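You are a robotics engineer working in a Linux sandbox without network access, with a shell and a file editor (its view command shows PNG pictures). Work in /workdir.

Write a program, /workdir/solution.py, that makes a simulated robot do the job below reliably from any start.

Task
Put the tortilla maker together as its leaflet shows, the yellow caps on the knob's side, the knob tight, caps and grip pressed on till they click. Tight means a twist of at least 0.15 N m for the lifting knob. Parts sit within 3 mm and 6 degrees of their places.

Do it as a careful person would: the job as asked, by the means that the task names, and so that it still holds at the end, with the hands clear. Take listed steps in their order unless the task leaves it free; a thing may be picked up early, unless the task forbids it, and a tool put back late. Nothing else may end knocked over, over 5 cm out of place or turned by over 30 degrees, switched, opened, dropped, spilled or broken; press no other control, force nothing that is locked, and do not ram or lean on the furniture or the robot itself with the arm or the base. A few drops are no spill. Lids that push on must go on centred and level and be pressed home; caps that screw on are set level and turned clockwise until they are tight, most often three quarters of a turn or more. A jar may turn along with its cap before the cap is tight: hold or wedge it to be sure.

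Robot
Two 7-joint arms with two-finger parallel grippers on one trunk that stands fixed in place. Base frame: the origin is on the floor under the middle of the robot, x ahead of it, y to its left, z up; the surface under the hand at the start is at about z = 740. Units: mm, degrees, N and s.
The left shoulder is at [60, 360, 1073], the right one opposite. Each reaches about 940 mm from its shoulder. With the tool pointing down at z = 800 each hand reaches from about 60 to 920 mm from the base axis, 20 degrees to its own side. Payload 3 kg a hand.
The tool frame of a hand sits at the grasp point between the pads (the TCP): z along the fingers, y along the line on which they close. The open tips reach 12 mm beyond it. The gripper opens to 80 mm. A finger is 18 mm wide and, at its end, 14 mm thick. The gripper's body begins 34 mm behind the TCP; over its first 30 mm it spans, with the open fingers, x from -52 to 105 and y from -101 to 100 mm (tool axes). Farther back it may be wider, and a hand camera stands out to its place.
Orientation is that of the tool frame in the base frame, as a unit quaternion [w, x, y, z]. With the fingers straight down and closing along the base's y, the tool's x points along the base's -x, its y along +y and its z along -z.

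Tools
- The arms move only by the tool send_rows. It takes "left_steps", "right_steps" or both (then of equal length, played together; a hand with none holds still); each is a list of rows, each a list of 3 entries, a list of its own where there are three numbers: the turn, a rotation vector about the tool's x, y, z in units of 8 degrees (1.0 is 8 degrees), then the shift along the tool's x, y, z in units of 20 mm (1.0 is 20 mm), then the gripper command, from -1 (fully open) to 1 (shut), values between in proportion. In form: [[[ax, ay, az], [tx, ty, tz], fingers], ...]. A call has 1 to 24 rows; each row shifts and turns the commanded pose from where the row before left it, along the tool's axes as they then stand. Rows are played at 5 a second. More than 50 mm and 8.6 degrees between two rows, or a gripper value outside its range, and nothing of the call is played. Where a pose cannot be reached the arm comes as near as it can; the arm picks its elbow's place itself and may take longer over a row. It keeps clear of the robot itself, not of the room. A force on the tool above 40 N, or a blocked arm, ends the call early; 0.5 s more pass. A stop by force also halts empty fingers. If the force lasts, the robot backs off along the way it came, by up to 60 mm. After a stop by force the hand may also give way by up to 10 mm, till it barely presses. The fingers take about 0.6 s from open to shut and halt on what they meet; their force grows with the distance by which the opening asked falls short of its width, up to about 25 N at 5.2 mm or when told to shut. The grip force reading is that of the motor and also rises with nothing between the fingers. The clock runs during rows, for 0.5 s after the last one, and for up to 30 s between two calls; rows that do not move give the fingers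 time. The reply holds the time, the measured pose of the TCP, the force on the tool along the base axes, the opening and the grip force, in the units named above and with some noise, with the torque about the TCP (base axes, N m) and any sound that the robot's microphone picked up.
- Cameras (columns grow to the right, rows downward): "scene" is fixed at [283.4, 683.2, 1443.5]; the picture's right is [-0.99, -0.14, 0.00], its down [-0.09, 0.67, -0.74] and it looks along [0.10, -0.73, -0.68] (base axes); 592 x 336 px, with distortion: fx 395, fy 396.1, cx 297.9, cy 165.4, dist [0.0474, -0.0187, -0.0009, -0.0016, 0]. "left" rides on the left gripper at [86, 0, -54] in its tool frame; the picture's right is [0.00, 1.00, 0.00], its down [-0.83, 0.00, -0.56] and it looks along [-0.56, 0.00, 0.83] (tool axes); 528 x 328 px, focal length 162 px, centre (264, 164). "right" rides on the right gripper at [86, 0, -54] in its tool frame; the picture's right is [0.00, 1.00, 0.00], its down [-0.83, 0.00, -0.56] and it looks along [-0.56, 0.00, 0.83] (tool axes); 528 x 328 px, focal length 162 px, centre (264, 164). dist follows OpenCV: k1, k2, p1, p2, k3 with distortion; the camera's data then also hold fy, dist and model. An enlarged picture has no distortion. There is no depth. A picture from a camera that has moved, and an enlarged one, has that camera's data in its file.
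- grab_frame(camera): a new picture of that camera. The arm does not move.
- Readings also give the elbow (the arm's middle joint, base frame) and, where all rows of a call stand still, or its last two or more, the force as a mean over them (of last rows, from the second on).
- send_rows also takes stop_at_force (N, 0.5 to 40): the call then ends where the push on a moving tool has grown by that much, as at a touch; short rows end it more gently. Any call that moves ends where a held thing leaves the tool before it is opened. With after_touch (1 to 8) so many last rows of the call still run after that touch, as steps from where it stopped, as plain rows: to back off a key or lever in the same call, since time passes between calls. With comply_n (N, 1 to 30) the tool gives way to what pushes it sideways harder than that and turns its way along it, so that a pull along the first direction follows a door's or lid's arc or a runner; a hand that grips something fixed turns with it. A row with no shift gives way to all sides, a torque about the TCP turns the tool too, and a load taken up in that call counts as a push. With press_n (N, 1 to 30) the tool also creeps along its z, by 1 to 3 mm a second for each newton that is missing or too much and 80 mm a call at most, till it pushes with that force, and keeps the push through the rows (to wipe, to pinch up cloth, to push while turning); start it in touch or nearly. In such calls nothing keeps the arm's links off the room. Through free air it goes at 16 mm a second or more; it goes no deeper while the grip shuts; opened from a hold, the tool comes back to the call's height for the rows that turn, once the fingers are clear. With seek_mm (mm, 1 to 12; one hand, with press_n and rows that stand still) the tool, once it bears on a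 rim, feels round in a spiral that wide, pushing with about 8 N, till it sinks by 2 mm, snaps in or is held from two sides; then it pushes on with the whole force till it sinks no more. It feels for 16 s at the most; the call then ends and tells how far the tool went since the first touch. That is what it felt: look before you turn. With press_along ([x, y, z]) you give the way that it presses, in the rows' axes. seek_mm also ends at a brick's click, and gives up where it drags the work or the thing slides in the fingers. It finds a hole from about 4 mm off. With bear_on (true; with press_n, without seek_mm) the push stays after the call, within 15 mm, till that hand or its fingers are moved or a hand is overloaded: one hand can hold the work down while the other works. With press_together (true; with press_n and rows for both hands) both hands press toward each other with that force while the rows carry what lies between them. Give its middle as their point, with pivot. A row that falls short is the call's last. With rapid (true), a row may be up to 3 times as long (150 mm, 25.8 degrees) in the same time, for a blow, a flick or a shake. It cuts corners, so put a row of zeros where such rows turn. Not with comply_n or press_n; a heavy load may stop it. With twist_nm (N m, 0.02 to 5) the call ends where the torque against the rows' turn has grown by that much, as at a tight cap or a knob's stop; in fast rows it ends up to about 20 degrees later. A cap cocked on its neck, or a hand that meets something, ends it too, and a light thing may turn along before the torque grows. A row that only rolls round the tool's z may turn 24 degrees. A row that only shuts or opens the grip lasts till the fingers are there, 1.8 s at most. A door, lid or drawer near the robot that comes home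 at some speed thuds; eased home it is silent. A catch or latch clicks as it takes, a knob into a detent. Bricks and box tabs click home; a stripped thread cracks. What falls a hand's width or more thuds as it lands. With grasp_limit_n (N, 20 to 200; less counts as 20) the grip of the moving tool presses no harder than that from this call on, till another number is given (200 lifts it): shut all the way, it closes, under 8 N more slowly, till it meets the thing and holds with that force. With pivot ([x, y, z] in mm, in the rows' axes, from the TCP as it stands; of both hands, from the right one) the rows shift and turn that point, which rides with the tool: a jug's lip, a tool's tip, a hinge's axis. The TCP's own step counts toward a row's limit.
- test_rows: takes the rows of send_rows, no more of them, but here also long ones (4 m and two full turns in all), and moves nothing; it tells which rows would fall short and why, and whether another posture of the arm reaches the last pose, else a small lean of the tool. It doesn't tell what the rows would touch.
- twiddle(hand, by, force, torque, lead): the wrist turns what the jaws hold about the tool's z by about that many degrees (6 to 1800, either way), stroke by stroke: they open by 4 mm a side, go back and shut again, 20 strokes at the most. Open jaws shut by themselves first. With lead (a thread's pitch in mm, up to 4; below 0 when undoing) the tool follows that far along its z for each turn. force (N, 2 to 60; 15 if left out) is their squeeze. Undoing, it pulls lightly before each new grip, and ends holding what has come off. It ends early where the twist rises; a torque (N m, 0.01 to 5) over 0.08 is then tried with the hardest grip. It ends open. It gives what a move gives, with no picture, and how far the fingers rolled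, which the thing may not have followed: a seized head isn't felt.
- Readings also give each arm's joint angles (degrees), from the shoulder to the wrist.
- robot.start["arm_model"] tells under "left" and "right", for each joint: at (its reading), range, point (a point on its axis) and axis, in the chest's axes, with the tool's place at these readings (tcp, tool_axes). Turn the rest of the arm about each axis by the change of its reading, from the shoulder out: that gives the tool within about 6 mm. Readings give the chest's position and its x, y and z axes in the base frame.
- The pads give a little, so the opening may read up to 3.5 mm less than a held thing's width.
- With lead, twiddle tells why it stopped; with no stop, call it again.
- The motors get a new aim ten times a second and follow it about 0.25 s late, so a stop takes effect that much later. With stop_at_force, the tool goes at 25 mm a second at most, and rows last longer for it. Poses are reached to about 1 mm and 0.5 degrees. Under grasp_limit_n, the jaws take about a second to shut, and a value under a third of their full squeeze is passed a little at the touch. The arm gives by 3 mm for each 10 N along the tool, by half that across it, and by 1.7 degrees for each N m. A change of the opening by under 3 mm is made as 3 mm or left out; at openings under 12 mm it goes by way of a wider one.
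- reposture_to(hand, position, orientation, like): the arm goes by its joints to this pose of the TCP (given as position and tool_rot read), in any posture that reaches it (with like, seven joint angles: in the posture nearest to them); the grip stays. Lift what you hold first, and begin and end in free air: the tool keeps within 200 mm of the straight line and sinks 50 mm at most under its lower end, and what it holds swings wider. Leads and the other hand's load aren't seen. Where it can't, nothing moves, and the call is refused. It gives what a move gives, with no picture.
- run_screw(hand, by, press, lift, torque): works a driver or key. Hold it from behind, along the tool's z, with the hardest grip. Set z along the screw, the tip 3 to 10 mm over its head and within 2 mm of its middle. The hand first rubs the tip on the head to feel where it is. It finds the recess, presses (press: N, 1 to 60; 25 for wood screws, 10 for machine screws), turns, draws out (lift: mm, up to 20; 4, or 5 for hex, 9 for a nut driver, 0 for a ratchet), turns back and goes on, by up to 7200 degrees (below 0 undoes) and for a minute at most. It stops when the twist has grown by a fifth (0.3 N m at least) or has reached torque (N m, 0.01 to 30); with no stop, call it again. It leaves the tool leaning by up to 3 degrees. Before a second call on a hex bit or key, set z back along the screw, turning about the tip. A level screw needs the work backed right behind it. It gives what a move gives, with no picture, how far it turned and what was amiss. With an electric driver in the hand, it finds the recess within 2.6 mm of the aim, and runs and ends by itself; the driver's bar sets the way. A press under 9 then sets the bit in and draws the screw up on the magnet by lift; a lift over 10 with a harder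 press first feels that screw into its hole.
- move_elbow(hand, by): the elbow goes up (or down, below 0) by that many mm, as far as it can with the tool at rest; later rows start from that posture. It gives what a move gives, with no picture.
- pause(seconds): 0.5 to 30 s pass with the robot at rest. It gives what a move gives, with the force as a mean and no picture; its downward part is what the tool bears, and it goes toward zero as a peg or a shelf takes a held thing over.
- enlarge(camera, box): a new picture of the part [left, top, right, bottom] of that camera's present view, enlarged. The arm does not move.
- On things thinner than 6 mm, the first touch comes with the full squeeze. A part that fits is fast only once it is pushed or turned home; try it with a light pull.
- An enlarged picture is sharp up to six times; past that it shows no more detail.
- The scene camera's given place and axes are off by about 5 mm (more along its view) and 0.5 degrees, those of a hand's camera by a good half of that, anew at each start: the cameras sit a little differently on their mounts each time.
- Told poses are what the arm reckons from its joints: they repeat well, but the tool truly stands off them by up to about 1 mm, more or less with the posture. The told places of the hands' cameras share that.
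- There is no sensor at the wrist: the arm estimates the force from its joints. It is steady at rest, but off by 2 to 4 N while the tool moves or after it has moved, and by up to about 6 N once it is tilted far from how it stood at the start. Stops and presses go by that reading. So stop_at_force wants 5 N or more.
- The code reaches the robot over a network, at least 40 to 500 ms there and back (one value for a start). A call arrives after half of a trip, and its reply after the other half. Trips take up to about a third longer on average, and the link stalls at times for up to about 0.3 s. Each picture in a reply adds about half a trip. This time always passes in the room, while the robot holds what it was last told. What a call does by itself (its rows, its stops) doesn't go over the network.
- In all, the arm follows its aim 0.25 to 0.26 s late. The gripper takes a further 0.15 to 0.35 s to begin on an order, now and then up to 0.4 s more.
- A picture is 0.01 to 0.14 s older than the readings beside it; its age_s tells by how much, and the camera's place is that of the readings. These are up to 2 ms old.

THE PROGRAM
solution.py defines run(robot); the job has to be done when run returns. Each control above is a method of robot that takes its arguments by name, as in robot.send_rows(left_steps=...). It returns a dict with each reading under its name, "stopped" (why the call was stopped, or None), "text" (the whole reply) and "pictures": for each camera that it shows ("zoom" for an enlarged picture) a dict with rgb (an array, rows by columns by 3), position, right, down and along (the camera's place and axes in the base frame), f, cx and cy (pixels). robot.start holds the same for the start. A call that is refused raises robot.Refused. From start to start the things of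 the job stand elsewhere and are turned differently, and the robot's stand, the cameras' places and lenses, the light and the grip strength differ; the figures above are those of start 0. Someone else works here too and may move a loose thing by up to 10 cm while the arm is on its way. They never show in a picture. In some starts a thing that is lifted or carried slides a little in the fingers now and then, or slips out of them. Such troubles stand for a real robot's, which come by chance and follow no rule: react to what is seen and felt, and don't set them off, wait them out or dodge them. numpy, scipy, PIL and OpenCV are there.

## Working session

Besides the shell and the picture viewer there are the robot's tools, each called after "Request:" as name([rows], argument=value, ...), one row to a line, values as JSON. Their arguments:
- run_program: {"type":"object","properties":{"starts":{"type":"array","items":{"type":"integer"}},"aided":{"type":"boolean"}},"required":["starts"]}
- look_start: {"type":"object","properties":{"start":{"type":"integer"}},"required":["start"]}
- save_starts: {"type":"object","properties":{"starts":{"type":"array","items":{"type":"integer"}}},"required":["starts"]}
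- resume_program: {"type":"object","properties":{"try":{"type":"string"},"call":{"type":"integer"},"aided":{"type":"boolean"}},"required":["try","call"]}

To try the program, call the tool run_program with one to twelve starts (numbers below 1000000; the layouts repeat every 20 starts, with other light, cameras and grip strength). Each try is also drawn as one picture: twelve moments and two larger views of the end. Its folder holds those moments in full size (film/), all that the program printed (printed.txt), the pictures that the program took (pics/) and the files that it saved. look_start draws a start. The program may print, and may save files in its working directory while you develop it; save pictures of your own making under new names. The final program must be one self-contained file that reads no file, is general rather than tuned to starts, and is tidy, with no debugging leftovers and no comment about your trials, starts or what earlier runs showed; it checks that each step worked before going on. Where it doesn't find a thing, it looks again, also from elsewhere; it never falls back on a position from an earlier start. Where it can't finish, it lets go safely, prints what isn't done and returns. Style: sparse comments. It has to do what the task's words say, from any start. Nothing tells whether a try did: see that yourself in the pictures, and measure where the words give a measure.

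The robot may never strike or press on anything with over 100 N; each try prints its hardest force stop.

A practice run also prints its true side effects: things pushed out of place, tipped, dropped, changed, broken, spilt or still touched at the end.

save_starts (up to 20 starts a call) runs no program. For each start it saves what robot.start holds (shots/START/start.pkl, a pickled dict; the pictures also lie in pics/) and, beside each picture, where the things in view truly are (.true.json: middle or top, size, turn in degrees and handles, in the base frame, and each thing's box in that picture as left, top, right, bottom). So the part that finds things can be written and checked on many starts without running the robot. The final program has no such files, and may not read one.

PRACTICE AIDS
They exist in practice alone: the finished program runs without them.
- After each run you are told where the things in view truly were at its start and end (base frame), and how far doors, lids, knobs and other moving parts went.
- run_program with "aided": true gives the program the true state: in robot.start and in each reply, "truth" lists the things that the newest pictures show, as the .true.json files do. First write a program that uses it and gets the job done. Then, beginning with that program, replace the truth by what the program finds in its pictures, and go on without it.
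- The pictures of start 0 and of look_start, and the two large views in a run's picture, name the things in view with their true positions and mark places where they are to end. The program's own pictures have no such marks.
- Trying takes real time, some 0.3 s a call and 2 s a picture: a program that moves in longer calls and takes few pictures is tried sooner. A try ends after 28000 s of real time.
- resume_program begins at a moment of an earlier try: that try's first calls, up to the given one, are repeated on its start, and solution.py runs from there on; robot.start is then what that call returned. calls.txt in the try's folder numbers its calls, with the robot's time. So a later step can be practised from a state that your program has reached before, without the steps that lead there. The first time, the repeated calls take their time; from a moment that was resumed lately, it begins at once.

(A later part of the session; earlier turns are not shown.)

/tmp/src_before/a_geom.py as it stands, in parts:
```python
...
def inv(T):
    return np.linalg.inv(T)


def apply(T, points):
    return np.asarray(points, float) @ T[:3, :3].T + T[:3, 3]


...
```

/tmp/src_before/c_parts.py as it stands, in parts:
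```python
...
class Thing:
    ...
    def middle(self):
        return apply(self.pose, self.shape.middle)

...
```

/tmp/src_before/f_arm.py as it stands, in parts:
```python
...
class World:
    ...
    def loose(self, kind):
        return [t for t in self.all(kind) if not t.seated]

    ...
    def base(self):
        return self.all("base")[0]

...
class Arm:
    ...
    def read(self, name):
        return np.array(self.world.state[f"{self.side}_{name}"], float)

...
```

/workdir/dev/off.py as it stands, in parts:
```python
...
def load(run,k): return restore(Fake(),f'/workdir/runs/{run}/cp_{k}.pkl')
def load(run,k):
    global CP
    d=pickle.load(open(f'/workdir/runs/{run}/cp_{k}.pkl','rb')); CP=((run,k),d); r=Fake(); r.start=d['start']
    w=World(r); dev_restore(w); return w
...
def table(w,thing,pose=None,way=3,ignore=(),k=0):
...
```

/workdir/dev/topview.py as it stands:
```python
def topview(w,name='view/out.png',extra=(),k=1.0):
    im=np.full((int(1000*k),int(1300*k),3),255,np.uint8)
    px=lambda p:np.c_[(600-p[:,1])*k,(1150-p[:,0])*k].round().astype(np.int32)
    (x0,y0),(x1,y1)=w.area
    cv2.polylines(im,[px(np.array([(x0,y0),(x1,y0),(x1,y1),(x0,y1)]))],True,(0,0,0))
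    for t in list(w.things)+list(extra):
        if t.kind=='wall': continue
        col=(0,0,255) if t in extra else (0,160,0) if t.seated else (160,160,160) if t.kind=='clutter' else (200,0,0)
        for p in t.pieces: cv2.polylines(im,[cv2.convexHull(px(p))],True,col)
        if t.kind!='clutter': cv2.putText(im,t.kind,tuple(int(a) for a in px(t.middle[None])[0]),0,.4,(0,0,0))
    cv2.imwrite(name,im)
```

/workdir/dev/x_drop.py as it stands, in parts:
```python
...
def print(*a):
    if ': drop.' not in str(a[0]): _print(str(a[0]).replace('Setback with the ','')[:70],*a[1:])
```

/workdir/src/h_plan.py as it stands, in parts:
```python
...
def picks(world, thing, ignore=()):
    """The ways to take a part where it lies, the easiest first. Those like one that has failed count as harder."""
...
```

Request:
run_program(starts=[252,253,254,255,256,257,258,259,263,265,268,269])

```text
start 252: the program ran to its end; ended at 1498 s after 960 calls; force stops 0; side effects: none; picture: runs/064_start252/film.png
truly, at the start (base frame, mm): tortilla maker base middle [714.0, -121.0, 752.0], turned -101.0 degrees; press liner middle [733.0, -350.0, 751.0], turned -68.0 degrees; short press post middle [526.0, -25.0, 773.0], turned -130.0 degrees; short press post middle [659.0, 305.0, 773.0], turned -150.0 degrees; tall press post middle [595.0, 26.0, 785.0], turned 140.0 degrees; tall press post middle [512.0, 264.0, 755.0], turned 1.0 degrees; pressing plate middle [762.0, 123.0, 762.0], turned -92.0 degrees; press lever middle [748.0, 237.0, 751.0], turned -90.0 degrees; hinge pin middle [516.0, -313.0, 755.0], turned 0.0 degrees; hinge pin middle [556.0, -313.0, 755.0], turned 0.0 degrees; lifting knob middle [891.0, -438.0, 754.0], turned 46.0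 degrees; pin cap middle [514.0, -403.0, 755.0], turned -1.0 degrees; pin cap middle [554.0, -404.0, 755.0], turned -1.0 degrees; lever grip middle [597.0, -352.0, 759.0], turned -1.0 degrees; pin rest middle [558.0, -352.0, 747.0], turned -91.0 degrees; post holder middle [535.0, 104.0, 750.0], turned -87.0 degrees
truly, at the end (base frame, mm): tortilla maker base middle [636.0, -118.0, 752.0], turned -102.0 degrees; press liner middle [633.0, -132.0, 771.0], turned -102.0 degrees; short press post middle [731.0, -166.0, 781.0], turned -102.0 degrees; short press post middle [742.0, -115.0, 781.0], turned 78.0 degrees; tall press post middle [530.0, -122.0, 793.0], turned -103.0 degrees; tall press post middle [541.0, -71.0, 793.0], turned 77.0 degrees; pressing plate middle [651.0, -122.0, 786.0], turned -102.0 degrees; press lever middle [652.0, -122.0, 820.0], turned -102.0 degrees; hinge pin middle [737.0, -138.0, 796.0], turned -13.0 degrees; hinge pin middle [536.0, -94.0, 820.0], turned 168.0 degrees; lifting knob middle [575.0, -161.0, 798.0], turned -105.0 degrees; pin cap middle [526.0, -141.0, 820.0], turned -12.0 degrees; pin cap middle [726.0, -185.0, 796.0], turned -13.0 degrees; lever grip middle [789.0, -151.0, 820.0], turned 78.0 degrees
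Setback with the second short post: the short post slipped out of the fingers.
182 the short post slipped out of the fingers

start 253: the program ran to its end; ended at 1367 s after 913 calls; force stops 0; side effects: none; picture: runs/064_start253/film.png
truly, at the start (base frame, mm): tortilla maker base middle [570.0, -109.0, 752.0], turned -86.0 degrees; press liner middle [672.0, -357.0, 751.0], turned -173.0 degrees; short press post middle [396.0, -201.0, 773.0], turned 90.0 degrees; short press post middle [363.0, 20.0, 773.0], turned 53.0 degrees; tall press post middle [370.0, 88.0, 785.0], turned 15.0 degrees; tall press post middle [454.0, 257.0, 785.0], turned 114.0 degrees; pressing plate middle [643.0, 108.0, 762.0], turned -90.0 degrees; press lever middle [635.0, 269.0, 751.0], turned -102.0 degrees; hinge pin middle [420.0, -311.0, 755.0], turned 4.0 degrees; hinge pin middle [460.0, -308.0, 755.0], turned 4.0 degrees; lifting knob middle [472.0, -515.0, 754.0], turned 169.0 degrees; pin cap middle [425.0, -401.0, 755.0], turned 4.0 degrees; pin cap middle [465.0, -399.0, 755.0], turned 4.0 degrees; lever grip middle [503.0, -344.0, 759.0], turned 4.0 degrees; post holder middle [430.0, 97.0, 750.0], turned -90.0 degrees; pin rest middle [464.0, -347.0, 747.0], turned -86.0 degrees
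truly, at the end (base frame, mm): tortilla maker base middle [570.0, -108.0, 752.0], turned -86.0 degrees; press liner middle [570.0, -122.0, 771.0], turned -86.0 degrees; short press post middle [674.0, -128.0, 781.0], turned -86.0 degrees; short press post middle [670.0, -76.0, 781.0], turned 94.0 degrees; tall press post middle [469.0, -141.0, 793.0], turned -86.0 degrees; tall press post middle [465.0, -89.0, 793.0], turned 93.0 degrees; pressing plate middle [584.0, -107.0, 786.0], turned -86.0 degrees; press lever middle [585.0, -108.0, 820.0], turned -86.0 degrees; hinge pin middle [672.0, -99.0, 796.0], turned 3.0 degrees; hinge pin middle [467.0, -112.0, 820.0], turned 4.0 degrees; lifting knob middle [522.0, -166.0, 798.0], turned -75.0 degrees; pin cap middle [675.0, -148.0, 796.0], turned 3.0 degrees; pin cap middle [470.0, -161.0, 820.0], turned 4.0 degrees; lever grip middle [724.0, -99.0, 820.0], turned 94.0 degrees

start 254: the program ran to its end; ended at 983 s after 823 calls; force stops 1, the hardest at 40 N; side effects: none; picture: runs/064_start254/film.png
truly, at the start (base frame, mm): tortilla maker base middle [548.0, -140.0, 752.0], turned -88.0 degrees; press liner middle [698.0, -350.0, 751.0], turned -93.0 degrees; short press post middle [382.0, 64.0, 773.0], turned 56.0 degrees; short press post middle [345.0, 170.0, 773.0], turned 23.0 degrees; tall press post middle [466.0, -16.0, 785.0], turned -41.0 degrees; tall press post middle [377.0, -171.0, 785.0], turned 113.0 degrees; pressing plate middle [604.0, 89.0, 762.0], turned -92.0 degrees; press lever middle [602.0, 287.0, 751.0], turned -116.0 degrees; hinge pin middle [388.0, -342.0, 755.0], turned -4.0 degrees; hinge pin middle [428.0, -345.0, 755.0], turned -4.0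 degrees; lifting knob middle [485.0, -533.0, 754.0], turned 45.0 degrees; pin cap middle [380.0, -432.0, 755.0], turned -4.0 degrees; pin cap middle [420.0, -435.0, 755.0], turned -4.0 degrees; lever grip middle [466.0, -386.0, 759.0], turned -4.0 degrees; pin rest middle [427.0, -383.0, 747.0], turned -94.0 degrees; post holder middle [430.0, 97.0, 750.0], turned -90.0 degrees
truly, at the end (base frame, mm): tortilla maker base middle [548.0, -139.0, 752.0], turned -88.0 degrees; press liner middle [548.0, -153.0, 771.0], turned -88.0 degrees; short press post middle [652.0, -162.0, 781.0], turned -88.0 degrees; short press post middle [650.0, -110.0, 781.0], turned 92.0 degrees; tall press post middle [445.0, -116.0, 793.0], turned 92.0 degrees; tall press post middle [446.0, -168.0, 793.0], turned 92.0 degrees; pressing plate middle [564.0, -138.0, 786.0], turned -88.0 degrees; press lever middle [564.0, -138.0, 820.0], turned -88.0 degrees; hinge pin middle [651.0, -134.0, 796.0], turned 2.0 degrees; hinge pin middle [446.0, -140.0, 820.0], turned 2.0 degrees; lifting knob middle [499.0, -195.0, 798.0], turned 158.0 degrees; pin cap middle [447.0, -188.0, 820.0], turned -178.0 degrees; pin cap middle [652.0, -182.0, 796.0], turned 2.0 degrees; lever grip middle [703.0, -134.0, 820.0], turned 92.0 degrees

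start 255: the program ran to its end; ended at 1262 s after 860 calls; force stops 0; side effects: none; picture: runs/064_start255/film.png
truly, at the start (base frame, mm): tortilla maker base middle [667.0, -90.0, 752.0], turned -89.0 degrees; press liner middle [731.0, -293.0, 751.0], turned -77.0 degrees; short press post middle [456.0, 80.0, 773.0], turned -67.0 degrees; short press post middle [586.0, 269.0, 773.0], turned -79.0 degrees; tall press post middle [473.0, -84.0, 785.0], turned 171.0 degrees; tall press post middle [488.0, -15.0, 785.0], turned -4.0 degrees; pressing plate middle [740.0, 118.0, 762.0], turned -99.0 degrees; press lever middle [792.0, 301.0, 751.0], turned -83.0 degrees; hinge pin middle [479.0, -281.0, 755.0], turned 12.0 degrees; hinge pin middle [518.0, -273.0, 755.0], turned 12.0 degrees; lifting knob middle [668.0, -440.0, 754.0], turned -163.0 degrees; pin cap middle [495.0, -370.0, 755.0], turned 11.0 degrees; pin cap middle [535.0, -362.0, 755.0], turned 11.0 degrees; lever grip middle [566.0, -303.0, 759.0], turned 11.0 degrees; post holder middle [530.0, 147.0, 750.0], turned -90.0 degrees; pin rest middle [528.0, -310.0, 747.0], turned -79.0 degrees
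truly, at the end (base frame, mm): tortilla maker base middle [640.0, -89.0, 752.0], turned -90.0 degrees; press liner middle [641.0, -103.0, 771.0], turned -90.0 degrees; short press post middle [742.0, -116.0, 781.0], turned -90.0 degrees; short press post middle [743.0, -64.0, 781.0], turned -90.0 degrees; tall press post middle [536.0, -114.0, 793.0], turned 90.0 degrees; tall press post middle [537.0, -62.0, 793.0], turned 90.0 degrees; pressing plate middle [655.0, -89.0, 786.0], turned -91.0 degrees; press lever middle [655.0, -89.0, 820.0], turned -90.0 degrees; hinge pin middle [742.0, -87.0, 796.0], turned 180.0 degrees; hinge pin middle [537.0, -85.0, 820.0], turned 180.0 degrees; lifting knob middle [589.0, -143.0, 798.0], turned -63.0 degrees; pin cap middle [536.0, -134.0, 820.0], turned 0.0 degrees; pin cap middle [742.0, -136.0, 796.0], turned 0.0 degrees; lever grip middle [795.0, -89.0, 820.0], turned 90.0 degrees

start 256: the program ran to its end; ended at 1680 s after 1267 calls; force stops 1, the hardest at 40 N; side effects: none; picture: runs/064_start256/film.png
truly, at the start (base frame, mm): tortilla maker base middle [670.0, -78.0, 752.0], turned -90.0 degrees; press liner middle [734.0, -386.0, 751.0], turned -175.0 degrees; short press post middle [612.0, 79.0, 750.0], turned 17.0 degrees; short press post middle [475.0, 46.0, 773.0], turned 124.0 degrees; tall press post middle [491.0, 163.0, 785.0], turned 133.0 degrees; tall press post middle [510.0, -47.0, 785.0], turned 100.0 degrees; pressing plate middle [754.0, 118.0, 762.0], turned -89.0 degrees; press lever middle [768.0, 304.0, 751.0], turned -115.0 degrees; hinge pin middle [517.0, -249.0, 755.0], turned 4.0 degrees; hinge pin middle [557.0, -247.0, 755.0], turned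 4.0 degrees; lifting knob middle [475.0, -481.0, 754.0], turned 32.0 degrees; pin cap middle [522.0, -340.0, 755.0], turned 4.0 degrees; pin cap middle [562.0, -337.0, 755.0], turned 4.0 degrees; lever grip middle [601.0, -283.0, 759.0], turned 4.0 degrees; post holder middle [552.0, 134.0, 750.0], turned -88.0 degrees; pin rest middle [562.0, -285.0, 747.0], turned -86.0 degrees
truly, at the end (base frame, mm): tortilla maker base middle [636.0, -80.0, 752.0], turned -91.0 degrees; press liner middle [637.0, -94.0, 771.0], turned -91.0 degrees; short press post middle [738.0, -109.0, 781.0], turned -91.0 degrees; short press post middle [739.0, -56.0, 781.0], turned 89.0 degrees; tall press post middle [533.0, -105.0, 793.0], turned 89.0 degrees; tall press post middle [534.0, -53.0, 793.0], turned 89.0 degrees; pressing plate middle [651.0, -81.0, 786.0], turned -92.0 degrees; press lever middle [651.0, -81.0, 820.0], turned -91.0 degrees; hinge pin middle [739.0, -80.0, 797.0], turned -178.0 degrees; hinge pin middle [533.0, -76.0, 820.0], turned -1.0 degrees; lifting knob middle [584.0, -134.0, 798.0], turned 140.0 degrees; pin cap middle [533.0, -125.0, 820.0], turned 179.0 degrees; pin cap middle [738.0, -128.0, 797.0], turned -5.0 degrees; lever grip middle [791.0, -83.0, 820.0], turned 89.0 degrees
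Setback with the plate: the plate does not lie as it did.
317 the plate does not lie as it did
Setback with the lever's pin: the pin is not in its place.
789 the pin is not in its place
Setback with the lever's pin: the pin is not in its place.
886 the pin is not in its place
Setback with the second cap: the cap does not lie as it did.
1007 the cap does not lie as it did
Setback with the second cap: the right arm did not arrive (stopped in row 4 (left hand): the arm was blocked (hand on something outside); the commanded pose is now the measured one).
1085 the right arm did not arrive (stopped in row 4 (left hand):

start 257: the program ran to its end; ended at 1885 s after 1164 calls; force stops 1, the hardest at 40 N; side effects: none; picture: runs/064_start257/film.png
truly, at the start (base frame, mm): tortilla maker base middle [396.0, -76.0, 752.0], turned -95.0 degrees; press liner middle [537.0, -383.0, 751.0], turned -105.0 degrees; short press post middle [579.0, -72.0, 773.0], turned -95.0 degrees; short press post middle [205.0, 260.0, 773.0], turned -98.0 degrees; tall press post middle [217.0, 41.0, 785.0], turned -59.0 degrees; tall press post middle [601.0, 356.0, 785.0], turned -47.0 degrees; pressing plate middle [497.0, 154.0, 762.0], turned -98.0 degrees; press lever middle [331.0, 324.0, 751.0], turned -89.0 degrees; hinge pin middle [293.0, -265.0, 755.0], turned -6.0 degrees; hinge pin middle [333.0, -270.0, 755.0], turned -6.0 degrees; lifting knob middle [230.0, -164.0, 754.0], turned 155.0 degrees; pin cap middle [281.0, -355.0, 755.0], turned -7.0 degrees; pin cap middle [321.0, -360.0, 755.0], turned -7.0 degrees; lever grip middle [369.0, -313.0, 759.0], turned -7.0 degrees; tortilla maker leaflet middle [743.0, -33.0, 873.0], turned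 -89.0 degrees; pin rest middle [330.0, -308.0, 747.0], turned -97.0 degrees
truly, at the end (base frame, mm): tortilla maker base middle [395.0, -77.0, 752.0], turned -94.0 degrees; press liner middle [394.0, -90.0, 771.0], turned -94.0 degrees; short press post middle [496.0, -110.0, 781.0], turned -94.0 degrees; short press post middle [500.0, -59.0, 781.0], turned -94.0 degrees; tall press post middle [291.0, -96.0, 793.0], turned -94.0 degrees; tall press post middle [295.0, -44.0, 793.0], turned -94.0 degrees; pressing plate middle [411.0, -78.0, 786.0], turned -94.0 degrees; press lever middle [411.0, -77.0, 820.0], turned -94.0 degrees; hinge pin middle [293.0, -66.0, 820.0], turned 176.0 degrees; hinge pin middle [498.0, -81.0, 796.0], turned -4.0 degrees; lifting knob middle [341.0, -128.0, 798.0], turned -30.0 degrees; pin cap middle [495.0, -130.0, 796.0], turned -4.0 degrees; pin cap middle [290.0, -115.0, 820.0], turned -3.0 degrees; lever grip middle [550.0, -87.0, 820.0], turned 86.0 degrees
Setback with the second cap: something has been moved.
858 something has been moved
Setback with the second cap: no way to bring the cap to its place.
919 no way to bring the cap to its place
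Setback with the second cap: the cap does not lie as it did.
976 the cap does not lie as it did

start 258: the program ran to its end; ended at 1354 s after 1037 calls; force stops 0; side effects: none; picture: runs/064_start258/film.png
truly, at the start (base frame, mm): tortilla maker base middle [631.0, -56.0, 752.0], turned 92.0 degrees; press liner middle [741.0, -256.0, 751.0], turned -82.0 degrees; short press post middle [465.0, 102.0, 773.0], turned -131.0 degrees; short press post middle [775.0, 356.0, 773.0], turned 178.0 degrees; tall press post middle [807.0, -114.0, 785.0], turned -144.0 degrees; tall press post middle [472.0, 225.0, 785.0], turned 157.0 degrees; pressing plate middle [691.0, 166.0, 762.0], turned -94.0 degrees; press lever middle [698.0, 287.0, 751.0], turned -90.0 degrees; hinge pin middle [516.0, -245.0, 755.0], turned 9.0 degrees; hinge pin middle [555.0, -240.0, 755.0], turned 9.0 degrees; lifting knob middle [686.0, -414.0, 754.0], turned -32.0 degrees; pin cap middle [527.0, -335.0, 755.0], turned 8.0 degrees; pin cap middle [567.0, -330.0, 755.0], turned 8.0 degrees; lever grip middle [602.0, -272.0, 759.0], turned 8.0 degrees; post holder middle [530.0, 147.0, 750.0], turned -90.0 degrees; pin rest middle [563.0, -278.0, 747.0], turned -82.0 degrees
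truly, at the end (base frame, mm): tortilla maker base middle [631.0, -56.0, 752.0], turned 92.0 degrees; press liner middle [630.0, -42.0, 771.0], turned 92.0 degrees; short press post middle [527.0, -33.0, 781.0], turned -88.0 degrees; short press post middle [529.0, -85.0, 781.0], turned 92.0 degrees; tall press post middle [734.0, -78.0, 793.0], turned -88.0 degrees; tall press post middle [732.0, -26.0, 793.0], turned 92.0 degrees; pressing plate middle [615.0, -56.0, 786.0], turned 92.0 degrees; press lever middle [615.0, -56.0, 820.0], turned 92.0 degrees; hinge pin middle [528.0, -62.0, 796.0], turned -178.0 degrees; hinge pin middle [733.0, -55.0, 820.0], turned -178.0 degrees; lifting knob middle [679.0, 0.0, 798.0], turned 49.0 degrees; pin cap middle [527.0, -13.0, 796.0], turned -178.0 degrees; pin cap middle [732.0, -7.0, 820.0], turned -178.0 degrees; lever grip middle [476.0, -62.0, 820.0], turned 92.0 degrees
Setback with the liner: the liner slipped out of the fingers.
111 the liner slipped out of the fingers
Setback with the lever's pin: the pin slipped out of the fingers.
696 the pin slipped out of the fingers

start 259: the program ran to its end; ended at 1357 s after 1020 calls; force stops 0; side effects: none; picture: runs/064_start259/film.png
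truly, at the start (base frame, mm): tortilla maker base middle [469.0, -113.0, 752.0], turned -92.0 degrees; press liner middle [649.0, -465.0, 751.0], turned -51.0 degrees; short press post middle [283.0, -45.0, 773.0], turned 99.0 degrees; short press post middle [516.0, 309.0, 773.0], turned -111.0 degrees; tall press post middle [297.0, -90.0, 785.0], turned -144.0 degrees; tall press post middle [502.0, 356.0, 785.0], turned 180.0 degrees; pressing plate middle [527.0, 113.0, 762.0], turned -82.0 degrees; press lever middle [508.0, 240.0, 751.0], turned -89.0 degrees; hinge pin middle [304.0, -316.0, 755.0], turned 3.0 degrees; hinge pin middle [344.0, -315.0, 755.0], turned 3.0 degrees; lifting knob middle [380.0, -533.0, 754.0], turned -107.0 degrees; pin cap middle [306.0, -407.0, 755.0], turned 2.0 degrees; pin cap middle [346.0, -405.0, 755.0], turned 2.0 degrees; lever grip middle [387.0, -351.0, 759.0], turned 2.0 degrees; tortilla maker leaflet middle [768.0, -36.0, 873.0], turned -91.0 degrees; pin rest middle [348.0, -353.0, 747.0], turned -88.0 degrees
truly, at the end (base frame, mm): tortilla maker base middle [469.0, -113.0, 752.0], turned -92.0 degrees; press liner middle [468.0, -127.0, 771.0], turned -92.0 degrees; short press post middle [571.0, -142.0, 781.0], turned 88.0 degrees; short press post middle [573.0, -90.0, 781.0], turned -92.0 degrees; tall press post middle [367.0, -84.0, 793.0], turned 88.0 degrees; tall press post middle [365.0, -136.0, 793.0], turned -92.0 degrees; pressing plate middle [485.0, -114.0, 786.0], turned -92.0 degrees; press lever middle [484.0, -114.0, 820.0], turned -91.0 degrees; hinge pin middle [572.0, -114.0, 796.0], turned 178.0 degrees; hinge pin middle [366.0, -107.0, 820.0], turned -2.0 degrees; lifting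 knob middle [418.0, -167.0, 798.0], turned 16.0 degrees; pin cap middle [365.0, -156.0, 820.0], turned 177.0 degrees; pin cap middle [571.0, -162.0, 796.0], turned -2.0 degrees; lever grip middle [624.0, -117.0, 820.0], turned 89.0 degrees; red tape gun middle [456.0, 467.0, 769.0], turned 5.0 degrees
Setback with the second short post: the short post slipped out of the fingers.
200 the short post slipped out of the fingers
Setback with the plate: the plate slipped out of the fingers.
359 the plate slipped out of the fingers

start 263: the program ran to its end; ended at 1118 s after 900 calls; force stops 0; side effects: none; picture: runs/064_start263/film.png
truly, at the start (base frame, mm): tortilla maker base middle [429.0, -115.0, 752.0], turned -95.0 degrees; press liner middle [553.0, -341.0, 751.0], turned 90.0 degrees; short press post middle [324.0, 47.0, 777.0], turned 178.0 degrees; short press post middle [289.0, 115.0, 773.0], turned 21.0 degrees; tall press post middle [270.0, 198.0, 785.0], turned 125.0 degrees; tall press post middle [485.0, 291.0, 785.0], turned 91.0 degrees; pressing plate middle [503.0, 116.0, 762.0], turned -89.0 degrees; press lever middle [514.0, 230.0, 751.0], turned -90.0 degrees; hinge pin middle [337.0, -296.0, 755.0], turned 1.0 degrees; hinge pin middle [377.0, -296.0, 755.0], turned 1.0 degrees; lifting knob middle [273.0, -441.0, 754.0], turned 70.0 degrees; pin cap middle [336.0, -387.0, 755.0], turned 0.0 degrees; pin cap middle [376.0, -386.0, 755.0], turned 0.0 degrees; lever grip middle [418.0, -334.0, 759.0], turned 0.0 degrees; pin rest middle [379.0, -334.0, 747.0], turned -90.0 degrees; post holder middle [358.0, 97.0, 750.0], turned -92.0 degrees
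truly, at the end (base frame, mm): tortilla maker base middle [428.0, -117.0, 752.0], turned -96.0 degrees; press liner middle [427.0, -131.0, 771.0], turned -96.0 degrees; short press post middle [528.0, -155.0, 781.0], turned 84.0 degrees; short press post middle [533.0, -103.0, 781.0], turned 84.0 degrees; tall press post middle [323.0, -132.0, 793.0], turned 84.0 degrees; tall press post middle [328.0, -81.0, 793.0], turned 84.0 degrees; pressing plate middle [444.0, -119.0, 786.0], turned -96.0 degrees; press lever middle [443.0, -119.0, 820.0], turned -96.0 degrees; hinge pin middle [326.0, -103.0, 820.0], turned 174.0 degrees; hinge pin middle [531.0, -126.0, 796.0], turned -6.0 degrees; lifting knob middle [373.0, -167.0, 798.0], turned -89.0 degrees; pin cap middle [321.0, -151.0, 820.0], turned 174.0 degrees; pin cap middle [526.0, -175.0, 796.0], turned -6.0 degrees; lever grip middle [582.0, -134.0, 820.0], turned 84.0 degrees; red tape gun middle [455.0, 467.0, 769.0], turned 5.0 degrees

start 265: the program ran to its end; ended at 1010 s after 733 calls; force stops 0; side effects: none; picture: runs/064_start265/film.png
truly, at the start (base frame, mm): tortilla maker base middle [727.0, -55.0, 752.0], turned 90.0 degrees; press liner middle [755.0, -259.0, 751.0], turned 153.0 degrees; short press post middle [602.0, 132.0, 755.0], turned -98.0 degrees; short press post middle [484.0, -81.0, 773.0], turned -72.0 degrees; tall press post middle [537.0, -82.0, 785.0], turned -28.0 degrees; tall press post middle [621.0, 284.0, 785.0], turned 9.0 degrees; pressing plate middle [744.0, 137.0, 762.0], turned -87.0 degrees; press lever middle [796.0, 298.0, 751.0], turned -83.0 degrees; hinge pin middle [492.0, -253.0, 755.0], turned 12.0 degrees; hinge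 pin middle [531.0, -245.0, 755.0], turned 12.0 degrees; lifting knob middle [668.0, -405.0, 754.0], turned 125.0 degrees; pin cap middle [509.0, -342.0, 755.0], turned 12.0 degrees; pin cap middle [548.0, -334.0, 755.0], turned 12.0 degrees; lever grip middle [579.0, -274.0, 759.0], turned 12.0 degrees; post holder middle [523.0, 129.0, 750.0], turned -104.0 degrees; pin rest middle [541.0, -282.0, 747.0], turned -78.0 degrees
truly, at the end (base frame, mm): tortilla maker base middle [690.0, -57.0, 752.0], turned 90.0 degrees; press liner middle [690.0, -42.0, 771.0], turned 90.0 degrees; short press post middle [586.0, -82.0, 781.0], turned -90.0 degrees; short press post middle [587.0, -30.0, 781.0], turned 90.0 degrees; tall press post middle [556.0, -64.0, 785.0], turned -24.0 degrees; tall press post middle [621.0, 284.0, 785.0], turned 9.0 degrees; pressing plate middle [744.0, 137.0, 762.0], turned -87.0 degrees; press lever middle [796.0, 298.0, 751.0], turned -83.0 degrees; hinge pin middle [492.0, -253.0, 755.0], turned 12.0 degrees; hinge pin middle [531.0, -245.0, 755.0], turned 12.0 degrees; lifting knob middle [668.0, -405.0, 754.0], turned 125.0 degrees; pin cap middle [509.0, -342.0, 755.0], turned 12.0 degrees; pin cap middle [548.0, -334.0, 755.0], turned 12.0 degrees; lever grip middle [579.0, -274.0, 759.0], turned 12.0 degrees
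Setback with the liner: the liner does not lie as it did.
95 the liner does not lie as it did
Setback with the second short post: the short post slipped out of the fingers.
245 the short post slipped out of the fingers
Setback with the first tall post: the tall post slipped out of the fingers.
364 the tall post slipped out of the fingers
Setback with the first tall post: no way to bring the tall post to its place.
419 no way to bring the tall post to its place
Setback with the first tall post: no way to bring the tall post to its place.
471 no way to bring the tall post to its place
Setback with the first tall post: no way to bring the tall post to its place.
523 no way to bring the tall post to its place
Setback with the first tall post: no way to bring the tall post to its place.
575 no way to bring the tall post to its place
Setback with the first tall post: no way to bring the tall post to its place.
627 no way to bring the tall post to its place
Setback with the first tall post: no way to bring the tall post to its place.
679 no way to bring the tall post to its place
Setback with the first tall post: no way to bring the tall post to its place.
731 no way to bring the tall post to its place
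Not done: the first tall post, the second tall post, drawing the base into reach, the plate, the plate's pin, the knob, straightening the plate, the lever, the lever's pin, the first cap, the second cap, the grip, straightening the lever.

start 268: the program ran to its end; ended at 1195 s after 955 calls; force stops 0; side effects: none; picture: runs/064_start268/film.png
truly, at the start (base frame, mm): tortilla maker base middle [746.0, -76.0, 752.0], turned -89.0 degrees; press liner middle [813.0, -342.0, 751.0], turned -90.0 degrees; short press post middle [560.0, -176.0, 773.0], turned 171.0 degrees; short press post middle [822.0, 328.0, 773.0], turned -142.0 degrees; tall press post middle [596.0, 301.0, 785.0], turned -58.0 degrees; tall press post middle [684.0, 141.0, 758.0], turned 3.0 degrees; pressing plate middle [832.0, 118.0, 762.0], turned -87.0 degrees; press lever middle [851.0, 273.0, 751.0], turned -91.0 degrees; hinge pin middle [624.0, -313.0, 755.0], turned 1.0 degrees; hinge pin middle [664.0, -312.0, 755.0], turned 1.0 degrees; lifting knob middle [922.0, -359.0, 754.0], turned 117.0 degrees; pin cap middle [624.0, -403.0, 755.0], turned 1.0 degrees; pin cap middle [664.0, -403.0, 755.0], turned 1.0 degrees; lever grip middle [705.0, -350.0, 759.0], turned 1.0 degrees; pin rest middle [666.0, -351.0, 747.0], turned -89.0 degrees; post holder middle [612.0, 134.0, 750.0], turned -98.0 degrees
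truly, at the end (base frame, mm): tortilla maker base middle [661.0, -78.0, 752.0], turned -89.0 degrees; press liner middle [661.0, -91.0, 771.0], turned -89.0 degrees; short press post middle [764.0, -103.0, 781.0], turned -89.0 degrees; short press post middle [764.0, -50.0, 781.0], turned 91.0 degrees; tall press post middle [558.0, -53.0, 793.0], turned 91.0 degrees; tall press post middle [559.0, -105.0, 793.0], turned -89.0 degrees; pressing plate middle [677.0, -78.0, 786.0], turned -90.0 degrees; press lever middle [676.0, -76.0, 820.0], turned -89.0 degrees; hinge pin middle [558.0, -76.0, 820.0], turned -180.0 degrees; hinge pin middle [764.0, -73.0, 796.0], turned 2.0 degrees; lifting knob middle [611.0, -133.0, 798.0], turned -147.0 degrees; pin cap middle [559.0, -125.0, 820.0], turned 1.0 degrees; pin cap middle [765.0, -122.0, 796.0], turned 2.0 degrees; lever grip middle [816.0, -74.0, 820.0], turned 91.0 degrees

start 269: the program ran to its end; ended at 1105 s after 853 calls; force stops 0; side effects: none; picture: runs/064_start269/film.png
truly, at the start (base frame, mm): tortilla maker base middle [751.0, -105.0, 752.0], turned -90.0 degrees; press liner middle [786.0, -290.0, 751.0], turned -175.0 degrees; short press post middle [534.0, -165.0, 773.0], turned -10.0 degrees; short press post middle [590.0, -132.0, 773.0], turned 142.0 degrees; tall press post middle [528.0, 38.0, 785.0], turned 155.0 degrees; tall press post middle [647.0, 328.0, 785.0], turned -77.0 degrees; pressing plate middle [764.0, 117.0, 762.0], turned -93.0 degrees; press lever middle [751.0, 235.0, 751.0], turned -89.0 degrees; hinge pin middle [539.0, -319.0, 755.0], turned 13.0 degrees; hinge pin middle [578.0, -310.0, 755.0], turned 13.0 degrees; lifting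 knob middle [833.0, -429.0, 754.0], turned 74.0 degrees; pin cap middle [558.0, -407.0, 755.0], turned 12.0 degrees; pin cap middle [597.0, -399.0, 755.0], turned 12.0 degrees; lever grip middle [627.0, -339.0, 759.0], turned 13.0 degrees; post holder middle [580.0, 97.0, 750.0], turned -90.0 degrees; pin rest middle [588.0, -347.0, 747.0], turned -78.0 degrees
truly, at the end (base frame, mm): tortilla maker base middle [635.0, -105.0, 752.0], turned -91.0 degrees; press liner middle [636.0, -119.0, 771.0], turned -91.0 degrees; short press post middle [738.0, -81.0, 781.0], turned 89.0 degrees; short press post middle [738.0, -133.0, 781.0], turned -91.0 degrees; tall press post middle [533.0, -77.0, 793.0], turned -91.0 degrees; tall press post middle [532.0, -130.0, 793.0], turned 89.0 degrees; pressing plate middle [650.0, -106.0, 786.0], turned -91.0 degrees; press lever middle [650.0, -105.0, 820.0], turned -91.0 degrees; hinge pin middle [738.0, -104.0, 796.0], turned 179.0 degrees; hinge pin middle [533.0, -101.0, 820.0], turned -1.0 degrees; lifting knob middle [584.0, -160.0, 798.0], turned 2.0 degrees; pin cap middle [532.0, -149.0, 820.0], turned 179.0 degrees; pin cap middle [737.0, -153.0, 796.0], turned -1.0 degrees; lever grip middle [790.0, -108.0, 820.0], turned 89.0 degrees
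```

```bash
cd /workdir
cat > /tmp/a.py <<'E'
exec(open('dev/off.py').read())
w=load('064_start265','f419')
for k,t in enumerate(w.things):
    if t.kind=='clutter' and 90<t.shape.size<100: w.things[k]=Thing('tall post',t.pose)
for t in w.loose('tall post'):
    print(t.middle.round(),apply(inv(w.base.pose),t.middle).round(),len(picks(w,t)))
    if t.middle[1]<0:
        for k in range(2): table(w,t,k=k)
E
python3 /tmp/a.py | cut -c1-200; grep "^\[" runs/064_start265/log.txt | awk -F'[[ ]' '$2>=340 && $2<=420' | cut -c1-150
```

```text
[621. 284. 785.] [340.  69.  46.] 231
[557. -63. 784.] [ -8. 133.  44.] 0
  l 0 -75:ik -60:fing-short-10 -45:fing-short-10 -30:fing-short-10 -15:fing-short-10 0:fing-short-10 15:fing-short-10 30:fing-short-10 45:ik
  l 90 -75:fing-short-8 -60:fing-short-7 -45:fing-short-5 -30:fing-short-3 -15:fing-short-3 0:fing-short-4 15:fing-short-5 30:fing-short-4
  l 180 -45:ik -30:fing-short-10 -15:fing-short-10 0:fing-short-10 15:fing-short-10 30:fing-short-10 45:fing-short-10 60:fing-short-10 75:ik
  l 270 -30:fing-short-4 -15:fing-short-5 0:fing-short-4 15:fing-short-3 30:fing-short-3 45:fing-short-5 60:fing-short-7 75:fing-short-8
  r 0 -75:fing-short-10 -60:fing-short-10 -45:fing-short-10 -30:fing-short-10 -15:fing-short-10 0:fing-short-10 15:fing-short-10 30:fing-short-10 45:fing-short-10
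  r 90 -75:fing-short-8 -60:fing-short-7 -45:fing-short-5 -30:fing-short-3 -15:fing-short-3 0:fing-short-4 15:fing-short-5 30:fing-short-4
  r 180 -45:fing-short-10 -30:fing-short-10 -15:fing-short-10 0:fing-short-10 15:fing-short-10 30:fing-short-10 45:fing-short-10 60:fing-short-10 75:fing-short-10
  r 270 -30:ik -15:fing-short-5 0:fing-short-4 15:fing-short-3 30:fing-short-3 45:fing-short-5 60:fing-short-7 75:fing-short-8
  l 0 -75:ik -60:fing-short-6 -45:fing-short-7 -30:fing-short-7 -15:fing-short-10 0:fing-short-10 15:fing-short-10 30:fing-short-10 45:ik
  l 90 -75:fing-short-10 -60:fing-short-9 -45:fing-short-10 -30:fing-short-10 -15:fing-short-10 0:fing-short-9 15:fing-short-10 30:fing-short-0
  l 180 -45:ik -30:fing-short-10 -15:fing-short-10 0:fing-short-10 15:fing-short-10 30:fing-short-7 45:fing-short-7 60:fing-short-6 75:ik
  l 270 -30:fing-short-0 -15:fing-short-10 0:fing-short-9 15:fing-short-10 30:fing-short-10 45:fing-short-10 60:fing-short-9 75:fing-short-10
  r 0 -75:fing-short-8 -60:fing-short-6 -45:fing-short-7 -30:fing-short-7 -15:fing-short-10 0:fing-short-10 15:fing-short-10 30:fing-short-10 45:fing-short-10
  r 90 -75:fing-short-10 -60:fing-short-9 -45:fing-short-10 -30:fing-short-10 -15:fing-short-10 0:fing-short-9 15:fing-short-10 30:fing-short-0
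  r 180 -45:fing-short-10 -30:fing-short-10 -15:fing-short-10 0:fing-short-10 15:fing-short-10 30:fing-short-7 45:fing-short-7 60:fing-short-6 75:fing-short-8
  r 270 -30:fing-short-0 -15:fing-short-10 0:fing-short-9 15:fing-short-10 30:fing-short-10 45:fing-short-10 60:fing-short-9 75:fing-short-10
[344 509s r1020] align short post daim [-0.01 -0.1  -0.22] 0.05 hold [-0.41 -0.05 57.42] base [690.27 -57.09 739.11] [-0.11  0.04 89.8 ]
[346 515s r1033]   > send_rows stopped in row 12 (right hand): the force on the tool changed by as much as was asked;  now lies on the row's line, as 
[346 515s r1033] advance [ -0.  -0. -23.] moved [  0.3  -0.1 -20.3] left 2.70 [-1.1 -1.   0.3] True
[352 521s r1042] check short post 0.98 [-0.43 -0.39 -0.49] [-1.03  0.76 -0.75]
[352 521s r1042] CHECKPOINT 5
[352 521s r1051] take tall post right [537.7  -81.22 784.5 ] 1.33 [-180.    0.    0.]
[357 536s r1064]    weak fit fit_0357_046_tall  0.36
[357 536s r1064] inspect tall post [(0.91, 175), (0.36, 181)] [-0.66 -0.09  0.  ] 0.05
[359 540s r1066] advance [  0.  -0. -25.] moved [  0.3   0.1 -25.3] left -0.30 [0.7 0.4 2. ] False
[360 542s r1068] closed 30.10 24.8 [0.8 0.4 2.1]
[364 547s r1076]   > send_rows stopped in row 3 (right hand): the held thing left the tool;  is now the measured one
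[364 547s r1077] FAILED Failed('the tall post slipped out of the fingers') 
[364 547s r1077] CHECKPOINT f364
[419 607s r1142] follow_base 0.75 1.34 0.18
[419 607s r1156] found ['tall post'] tall post [556.65 -63.31 783.64] 0.81
[419 607s r1158] FAILED Failed('no way to bring the tall post to its place') 
[419 607s r1158] CHECKPOINT f419
```

```bash
cd /workdir && grep "^\[" runs/064_start256/log.txt | grep -v "> send_rows stopped in row . (....t* hand): the force on the tool changed\|CHECKPOINT f" | awk -F'[[ ]' '$2>=775 && $2<=1090' | cut -c1-140 | awk '!/feed/ || NR%3==0' | head -70; grep -B2 "limit at 40" runs/064_start25[467]/log.txt | cut -c10-170
```

```text
[779 1055s r1887] feed -11.33 1 head [-10.42  -0.31  -0.09] F [-2.    0.17 -1.3 ] False base [-0.23  0.27  0.  ] 0.05
[783 1059s r1899]    weak fit fit_0783_188_base 0.56
[783 1059s r1899] feed 0.70 0 head [1.75 0.56 0.72] F [-2.79 -0.64  1.2 ] False base [-0.16 -0.05 -0.  ] 0.07
[789 1064s r1912] check pin 0.97 [-2.6  -0.23  1.47] [ 0.1  -0.22 -0.04]
[789 1064s r1912] FAILED Failed('the pin is not in its place') 
[842 1112s r1967] follow_base 0.69 0.45 0.31
[846 1120s r1978] true_up lever 0.96 [2.76 0.18 0.  ] [-1.05  0.15  0.  ]
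[846 1120s r1978] take lever right [651.37 -82.32 818.63] 6.30 [127.28 127.28  -0.  ]
[850 1130s r1985] advance [ -0.   0. -25.] moved [  0.    0.  -25.6] left -0.60 [-1.1  1.8 -0.1] False
[851 1131s r1987] closed 30.00 31.1 [-1.3  2.7  0.7]
[860 1140s r2003] true_up lever 0.98 [-0.02  0.57  0.  ] [0.94 0.57 0.  ]
[860 1140s r2003] take lever right [652.06 -81.2  818.63] 6.30 [127.28 127.28  -0.  ]
[863 1147s r2008] advance [ -0.   0. -25.] moved [ -0.2  -0.3 -24.4] left 0.60 [ 0.1  2.9 -1.5] False
[864 1148s r2011] closed 30.00 30.8 [ 0.2  2.8 -1.6]
[872 1156s r2023] true_up lever 0.97 [ 0.36 -0.17  0.  ] [-0.05 -0.17  0.  ]
[872 1156s r2030] take pin right [533.24 -74.02 818.63] 5.02 [  -0. -160.   -0.]
[876 1172s r2045] advance [  0.14   8.55 -23.49] moved [ 1.6  1.4 -0.5] left 24.04 [ 1.1  0.7 -1.1] True
[877 1176s r2049] advance [  0.13   8.22 -22.59] moved [  0.1   8.8 -22.1] left 0.27 [-0.1  1.1 -0.5] False
[878 1177s r2054] closed 16.80 31.1 [-0.2  1.  -0.1]
[886 1184s r2074] check pin 0.92 [-2.8   0.51  5.52] [-0.1  -3.05  0.27]
[886 1184s r2074] FAILED Failed('the pin is not in its place') 
[939 1231s r2130] follow_base 0.78 0.19 0.07
[943 1239s r2140] true_up lever 0.98 [ 1.31 -0.21  0.  ] [-0.04 -0.21  0.  ]
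[943 1239s r2147] take pin right [532.77 -73.   818.63] 4.07 [  -0. -160.   -0.]
[946 1252s r2161] advance [  0.15   8.55 -23.49] moved [  0.3   9.3 -23.8] left -0.55 [0.9 0.8 0.3] False
[947 1253s r2163] closed 16.80 30.8 [0.8 0.6 0.3]
[955 1259s r2182] check pin 0.92 [-1.28 -0.28  0.59] [-0.12  0.66 -0.19]
[955 1259s r2182] CHECKPOINT 14
[955 1259s r2193] take cap right [ 561.93 -336.68  754.5 ] 6.65 [-179.32    0.     15.69]
[961 1276s r2209] inspect cap [(1.0, 92), (0.93, 102)] [-0.39 -0.44 -0.05] 0.45
[963 1280s r2212] advance [ -0.28   4.33 -24.62] moved [ -0.4   3.8 -24.6] left 0.11 [1.6 2.6 0.4] False
[964 1282s r2214] closed 17.20 31.0 [ 1.7  3.  -0.1]
[974 1298s r2242] advance [ -0.2 -13.   -0. ] moved [ -0.3 -13.    0.1] left -0.00 [ 1.   1.  -0.2] False
[978 1299s r2247] anchor [ 2.35 -0.43  0.  ]
[978 1299s r2247] align cap daim [-0.52  8.75 -0.07] 0.05 hold [-13.59  -0.03  11.39] base [635.62 -79.68 738.63] [ -0.    -0.   -90.84]
[983 1302s r2254]    weak fit fit_0983_232_short 0.64
[983 1302s r2254] anchor [ 0.9  -0.06  0.  ]
[983 1302s r2254] align cap daim [ 0.38 -0.44 -0.1 ] 0.12 hold [-13.3   -0.03  11.24] base [635.78 -80.21 738.63] [ -0.    -0.   -90.96]
[986 1308s r2266] advance [ 0.19 12.    0.  ] moved [ 0.4 12.2  0.2] left -0.20 [1.2 1.2 0.6] False
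[986 1308s r2266] squeeze [-1.22  0.02] 0.00 [1.2 1.2 0.6]
[987 1310s r2271] squeeze [0.88 2.62] 2.59 [ 1.  -0.9  1.6]
[988 1311s r2277] squeeze [4.11 6.82] 2.89 [-0.9 -4.1  2.7]
[989 1312s r2282] squeeze [7.02 9.03] 3.17 [-1.2 -7.   1.5]
[990 1313s r2287] squeeze [10.01 11.32] 3.26 [ -0.8 -10.    2.2]
[991 1314s r2292] squeeze [13.92 13.8 ] 3.14 [ -1.4 -13.9   2.9]
[992 1315s r2297] squeeze [17.23 17.29] 3.24 [ -2.2 -17.2   3.1]
[993 1316s r2303] squeeze [18.43 20.51] 5.74 [ -2.  -18.4   3.1]
[994 1318s r2308]   > send_rows heard: snap
[994 1318s r2308] squeeze [19.94 22.3 ] 6.63 [ -2.4 -19.9   2.3]
[1003 1331s r2337] CHECKPOINT 15
[1003 1331s r2346] take cap right [ 521.99 -338.91  754.5 ] 6.63 [-179.32    0.     15.69]
[1007 1343s r2355] inspect cap [(1.0, 92), (0.93, 102)] [ 0.51  0.68 -0.05] 7.55
[1007 1343s r2355] FAILED Failed('the cap does not lie as it did') 
[1060 1392s r2407] follow_base 0.70 0.58 0.03
[1060 1392s r2416] take cap right [ 521.36 -338.22  754.45] 9.71 [-179.32    0.     15.69]
[1064 1406s r2426] inspect cap [(1.0, 92), (0.93, 102)] [-0.23  0.19  0.  ] 0.27
[1066 1410s r2428] advance [  0.35   4.33 -24.62] moved [  0.    3.6 -24.5] left 0.25 [-0.8  1.2  0.4] False
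[1067 1411s r2430] closed 17.20 30.9 [-0.8  2.1  1.4]
[1074 1422s r2450] advance [ -0.19 -13.    -0.  ] moved [ -0.7 -13.1  -0.3] left -0.11 [ 0.  -0.1 -0.1] False
[1078 1423s r2458] anchor [-0.03 -0.01  0.  ]
[1078 1423s r2458] align cap daim [-0.12  9.   -0.33] 0.01 hold [-13.07  -0.08  11.17] base [635.57 -80.3  738.63] [ -0.    -0.   -90.86]
[1083 1427s r2474] anchor [2.59 0.17 0.  ]
[1083 1427s r2474] align cap daim [ 0.32 -0.02  0.06] 0.01 hold [-13.15  -0.06  11.25] base [635.7  -80.24 738.63] [ -0.    -0.   -90.87]
[1085 1430s r2484]   > send_rows stopped in row 4 (left hand): the arm was blocked (hand on something outside);  is now the measured one
[1085 1430s r2484] FAILED Failed('the right arm did not arrive (stopped in row 4 (left hand): the arm was blocked (hand on something outside
start254/log.txt-[112 137s r348] align liner daim [  0.18   0.04 -15.4 ] 0.15 hold [ 0.82 94.64 17.03] base [ 547.71 -139.35  738.99] [ -0.04   0.01 -88.58]
start254/log.txt-[116 139s r352] align liner daim [ 0.1   0.26 -0.15] 0.12 hold [ 0.8  94.56 17.  ] base [ 547.64 -139.15  738.94] [ -0.04   0.03 -88.5 ]
start254/log.txt:[123 146s r361]   > send_rows stopped in row 5 (right hand): the force on the tool passed its limit at 40 N (the readings are from after the sto

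start256/log.txt-[300 430s r844] take tall post right [ 565.07 -104.14  791.54] 1.32 [  0. 180.   0.]
start256/log.txt-[303 439s r852] advance [ -0.02   0.02 -25.  ] moved [ -0.3   0.1 -24.4] left 0.60 [1.3 1.9 0.5] False
start256/log.txt:[304 440s r853]   > send_rows stopped in row 1 (right hand): the force on the tool passed its limit at 40 N (the readings are from after the sto

start257/log.txt-[119 184s r422] take liner right [ 544.   -390.73  750.75] 2.59 [-127.28  127.28    0.  ]
start257/log.txt-[124 190s r433] inspect liner [(0.96, 209)] [-0.41  0.71 -0.42] 0.17
start257/log.txt:[126 195s r436]   > send_rows stopped in row 5 (right hand): the force on the tool passed its limit at 40 N (the readings are from after the sto
```

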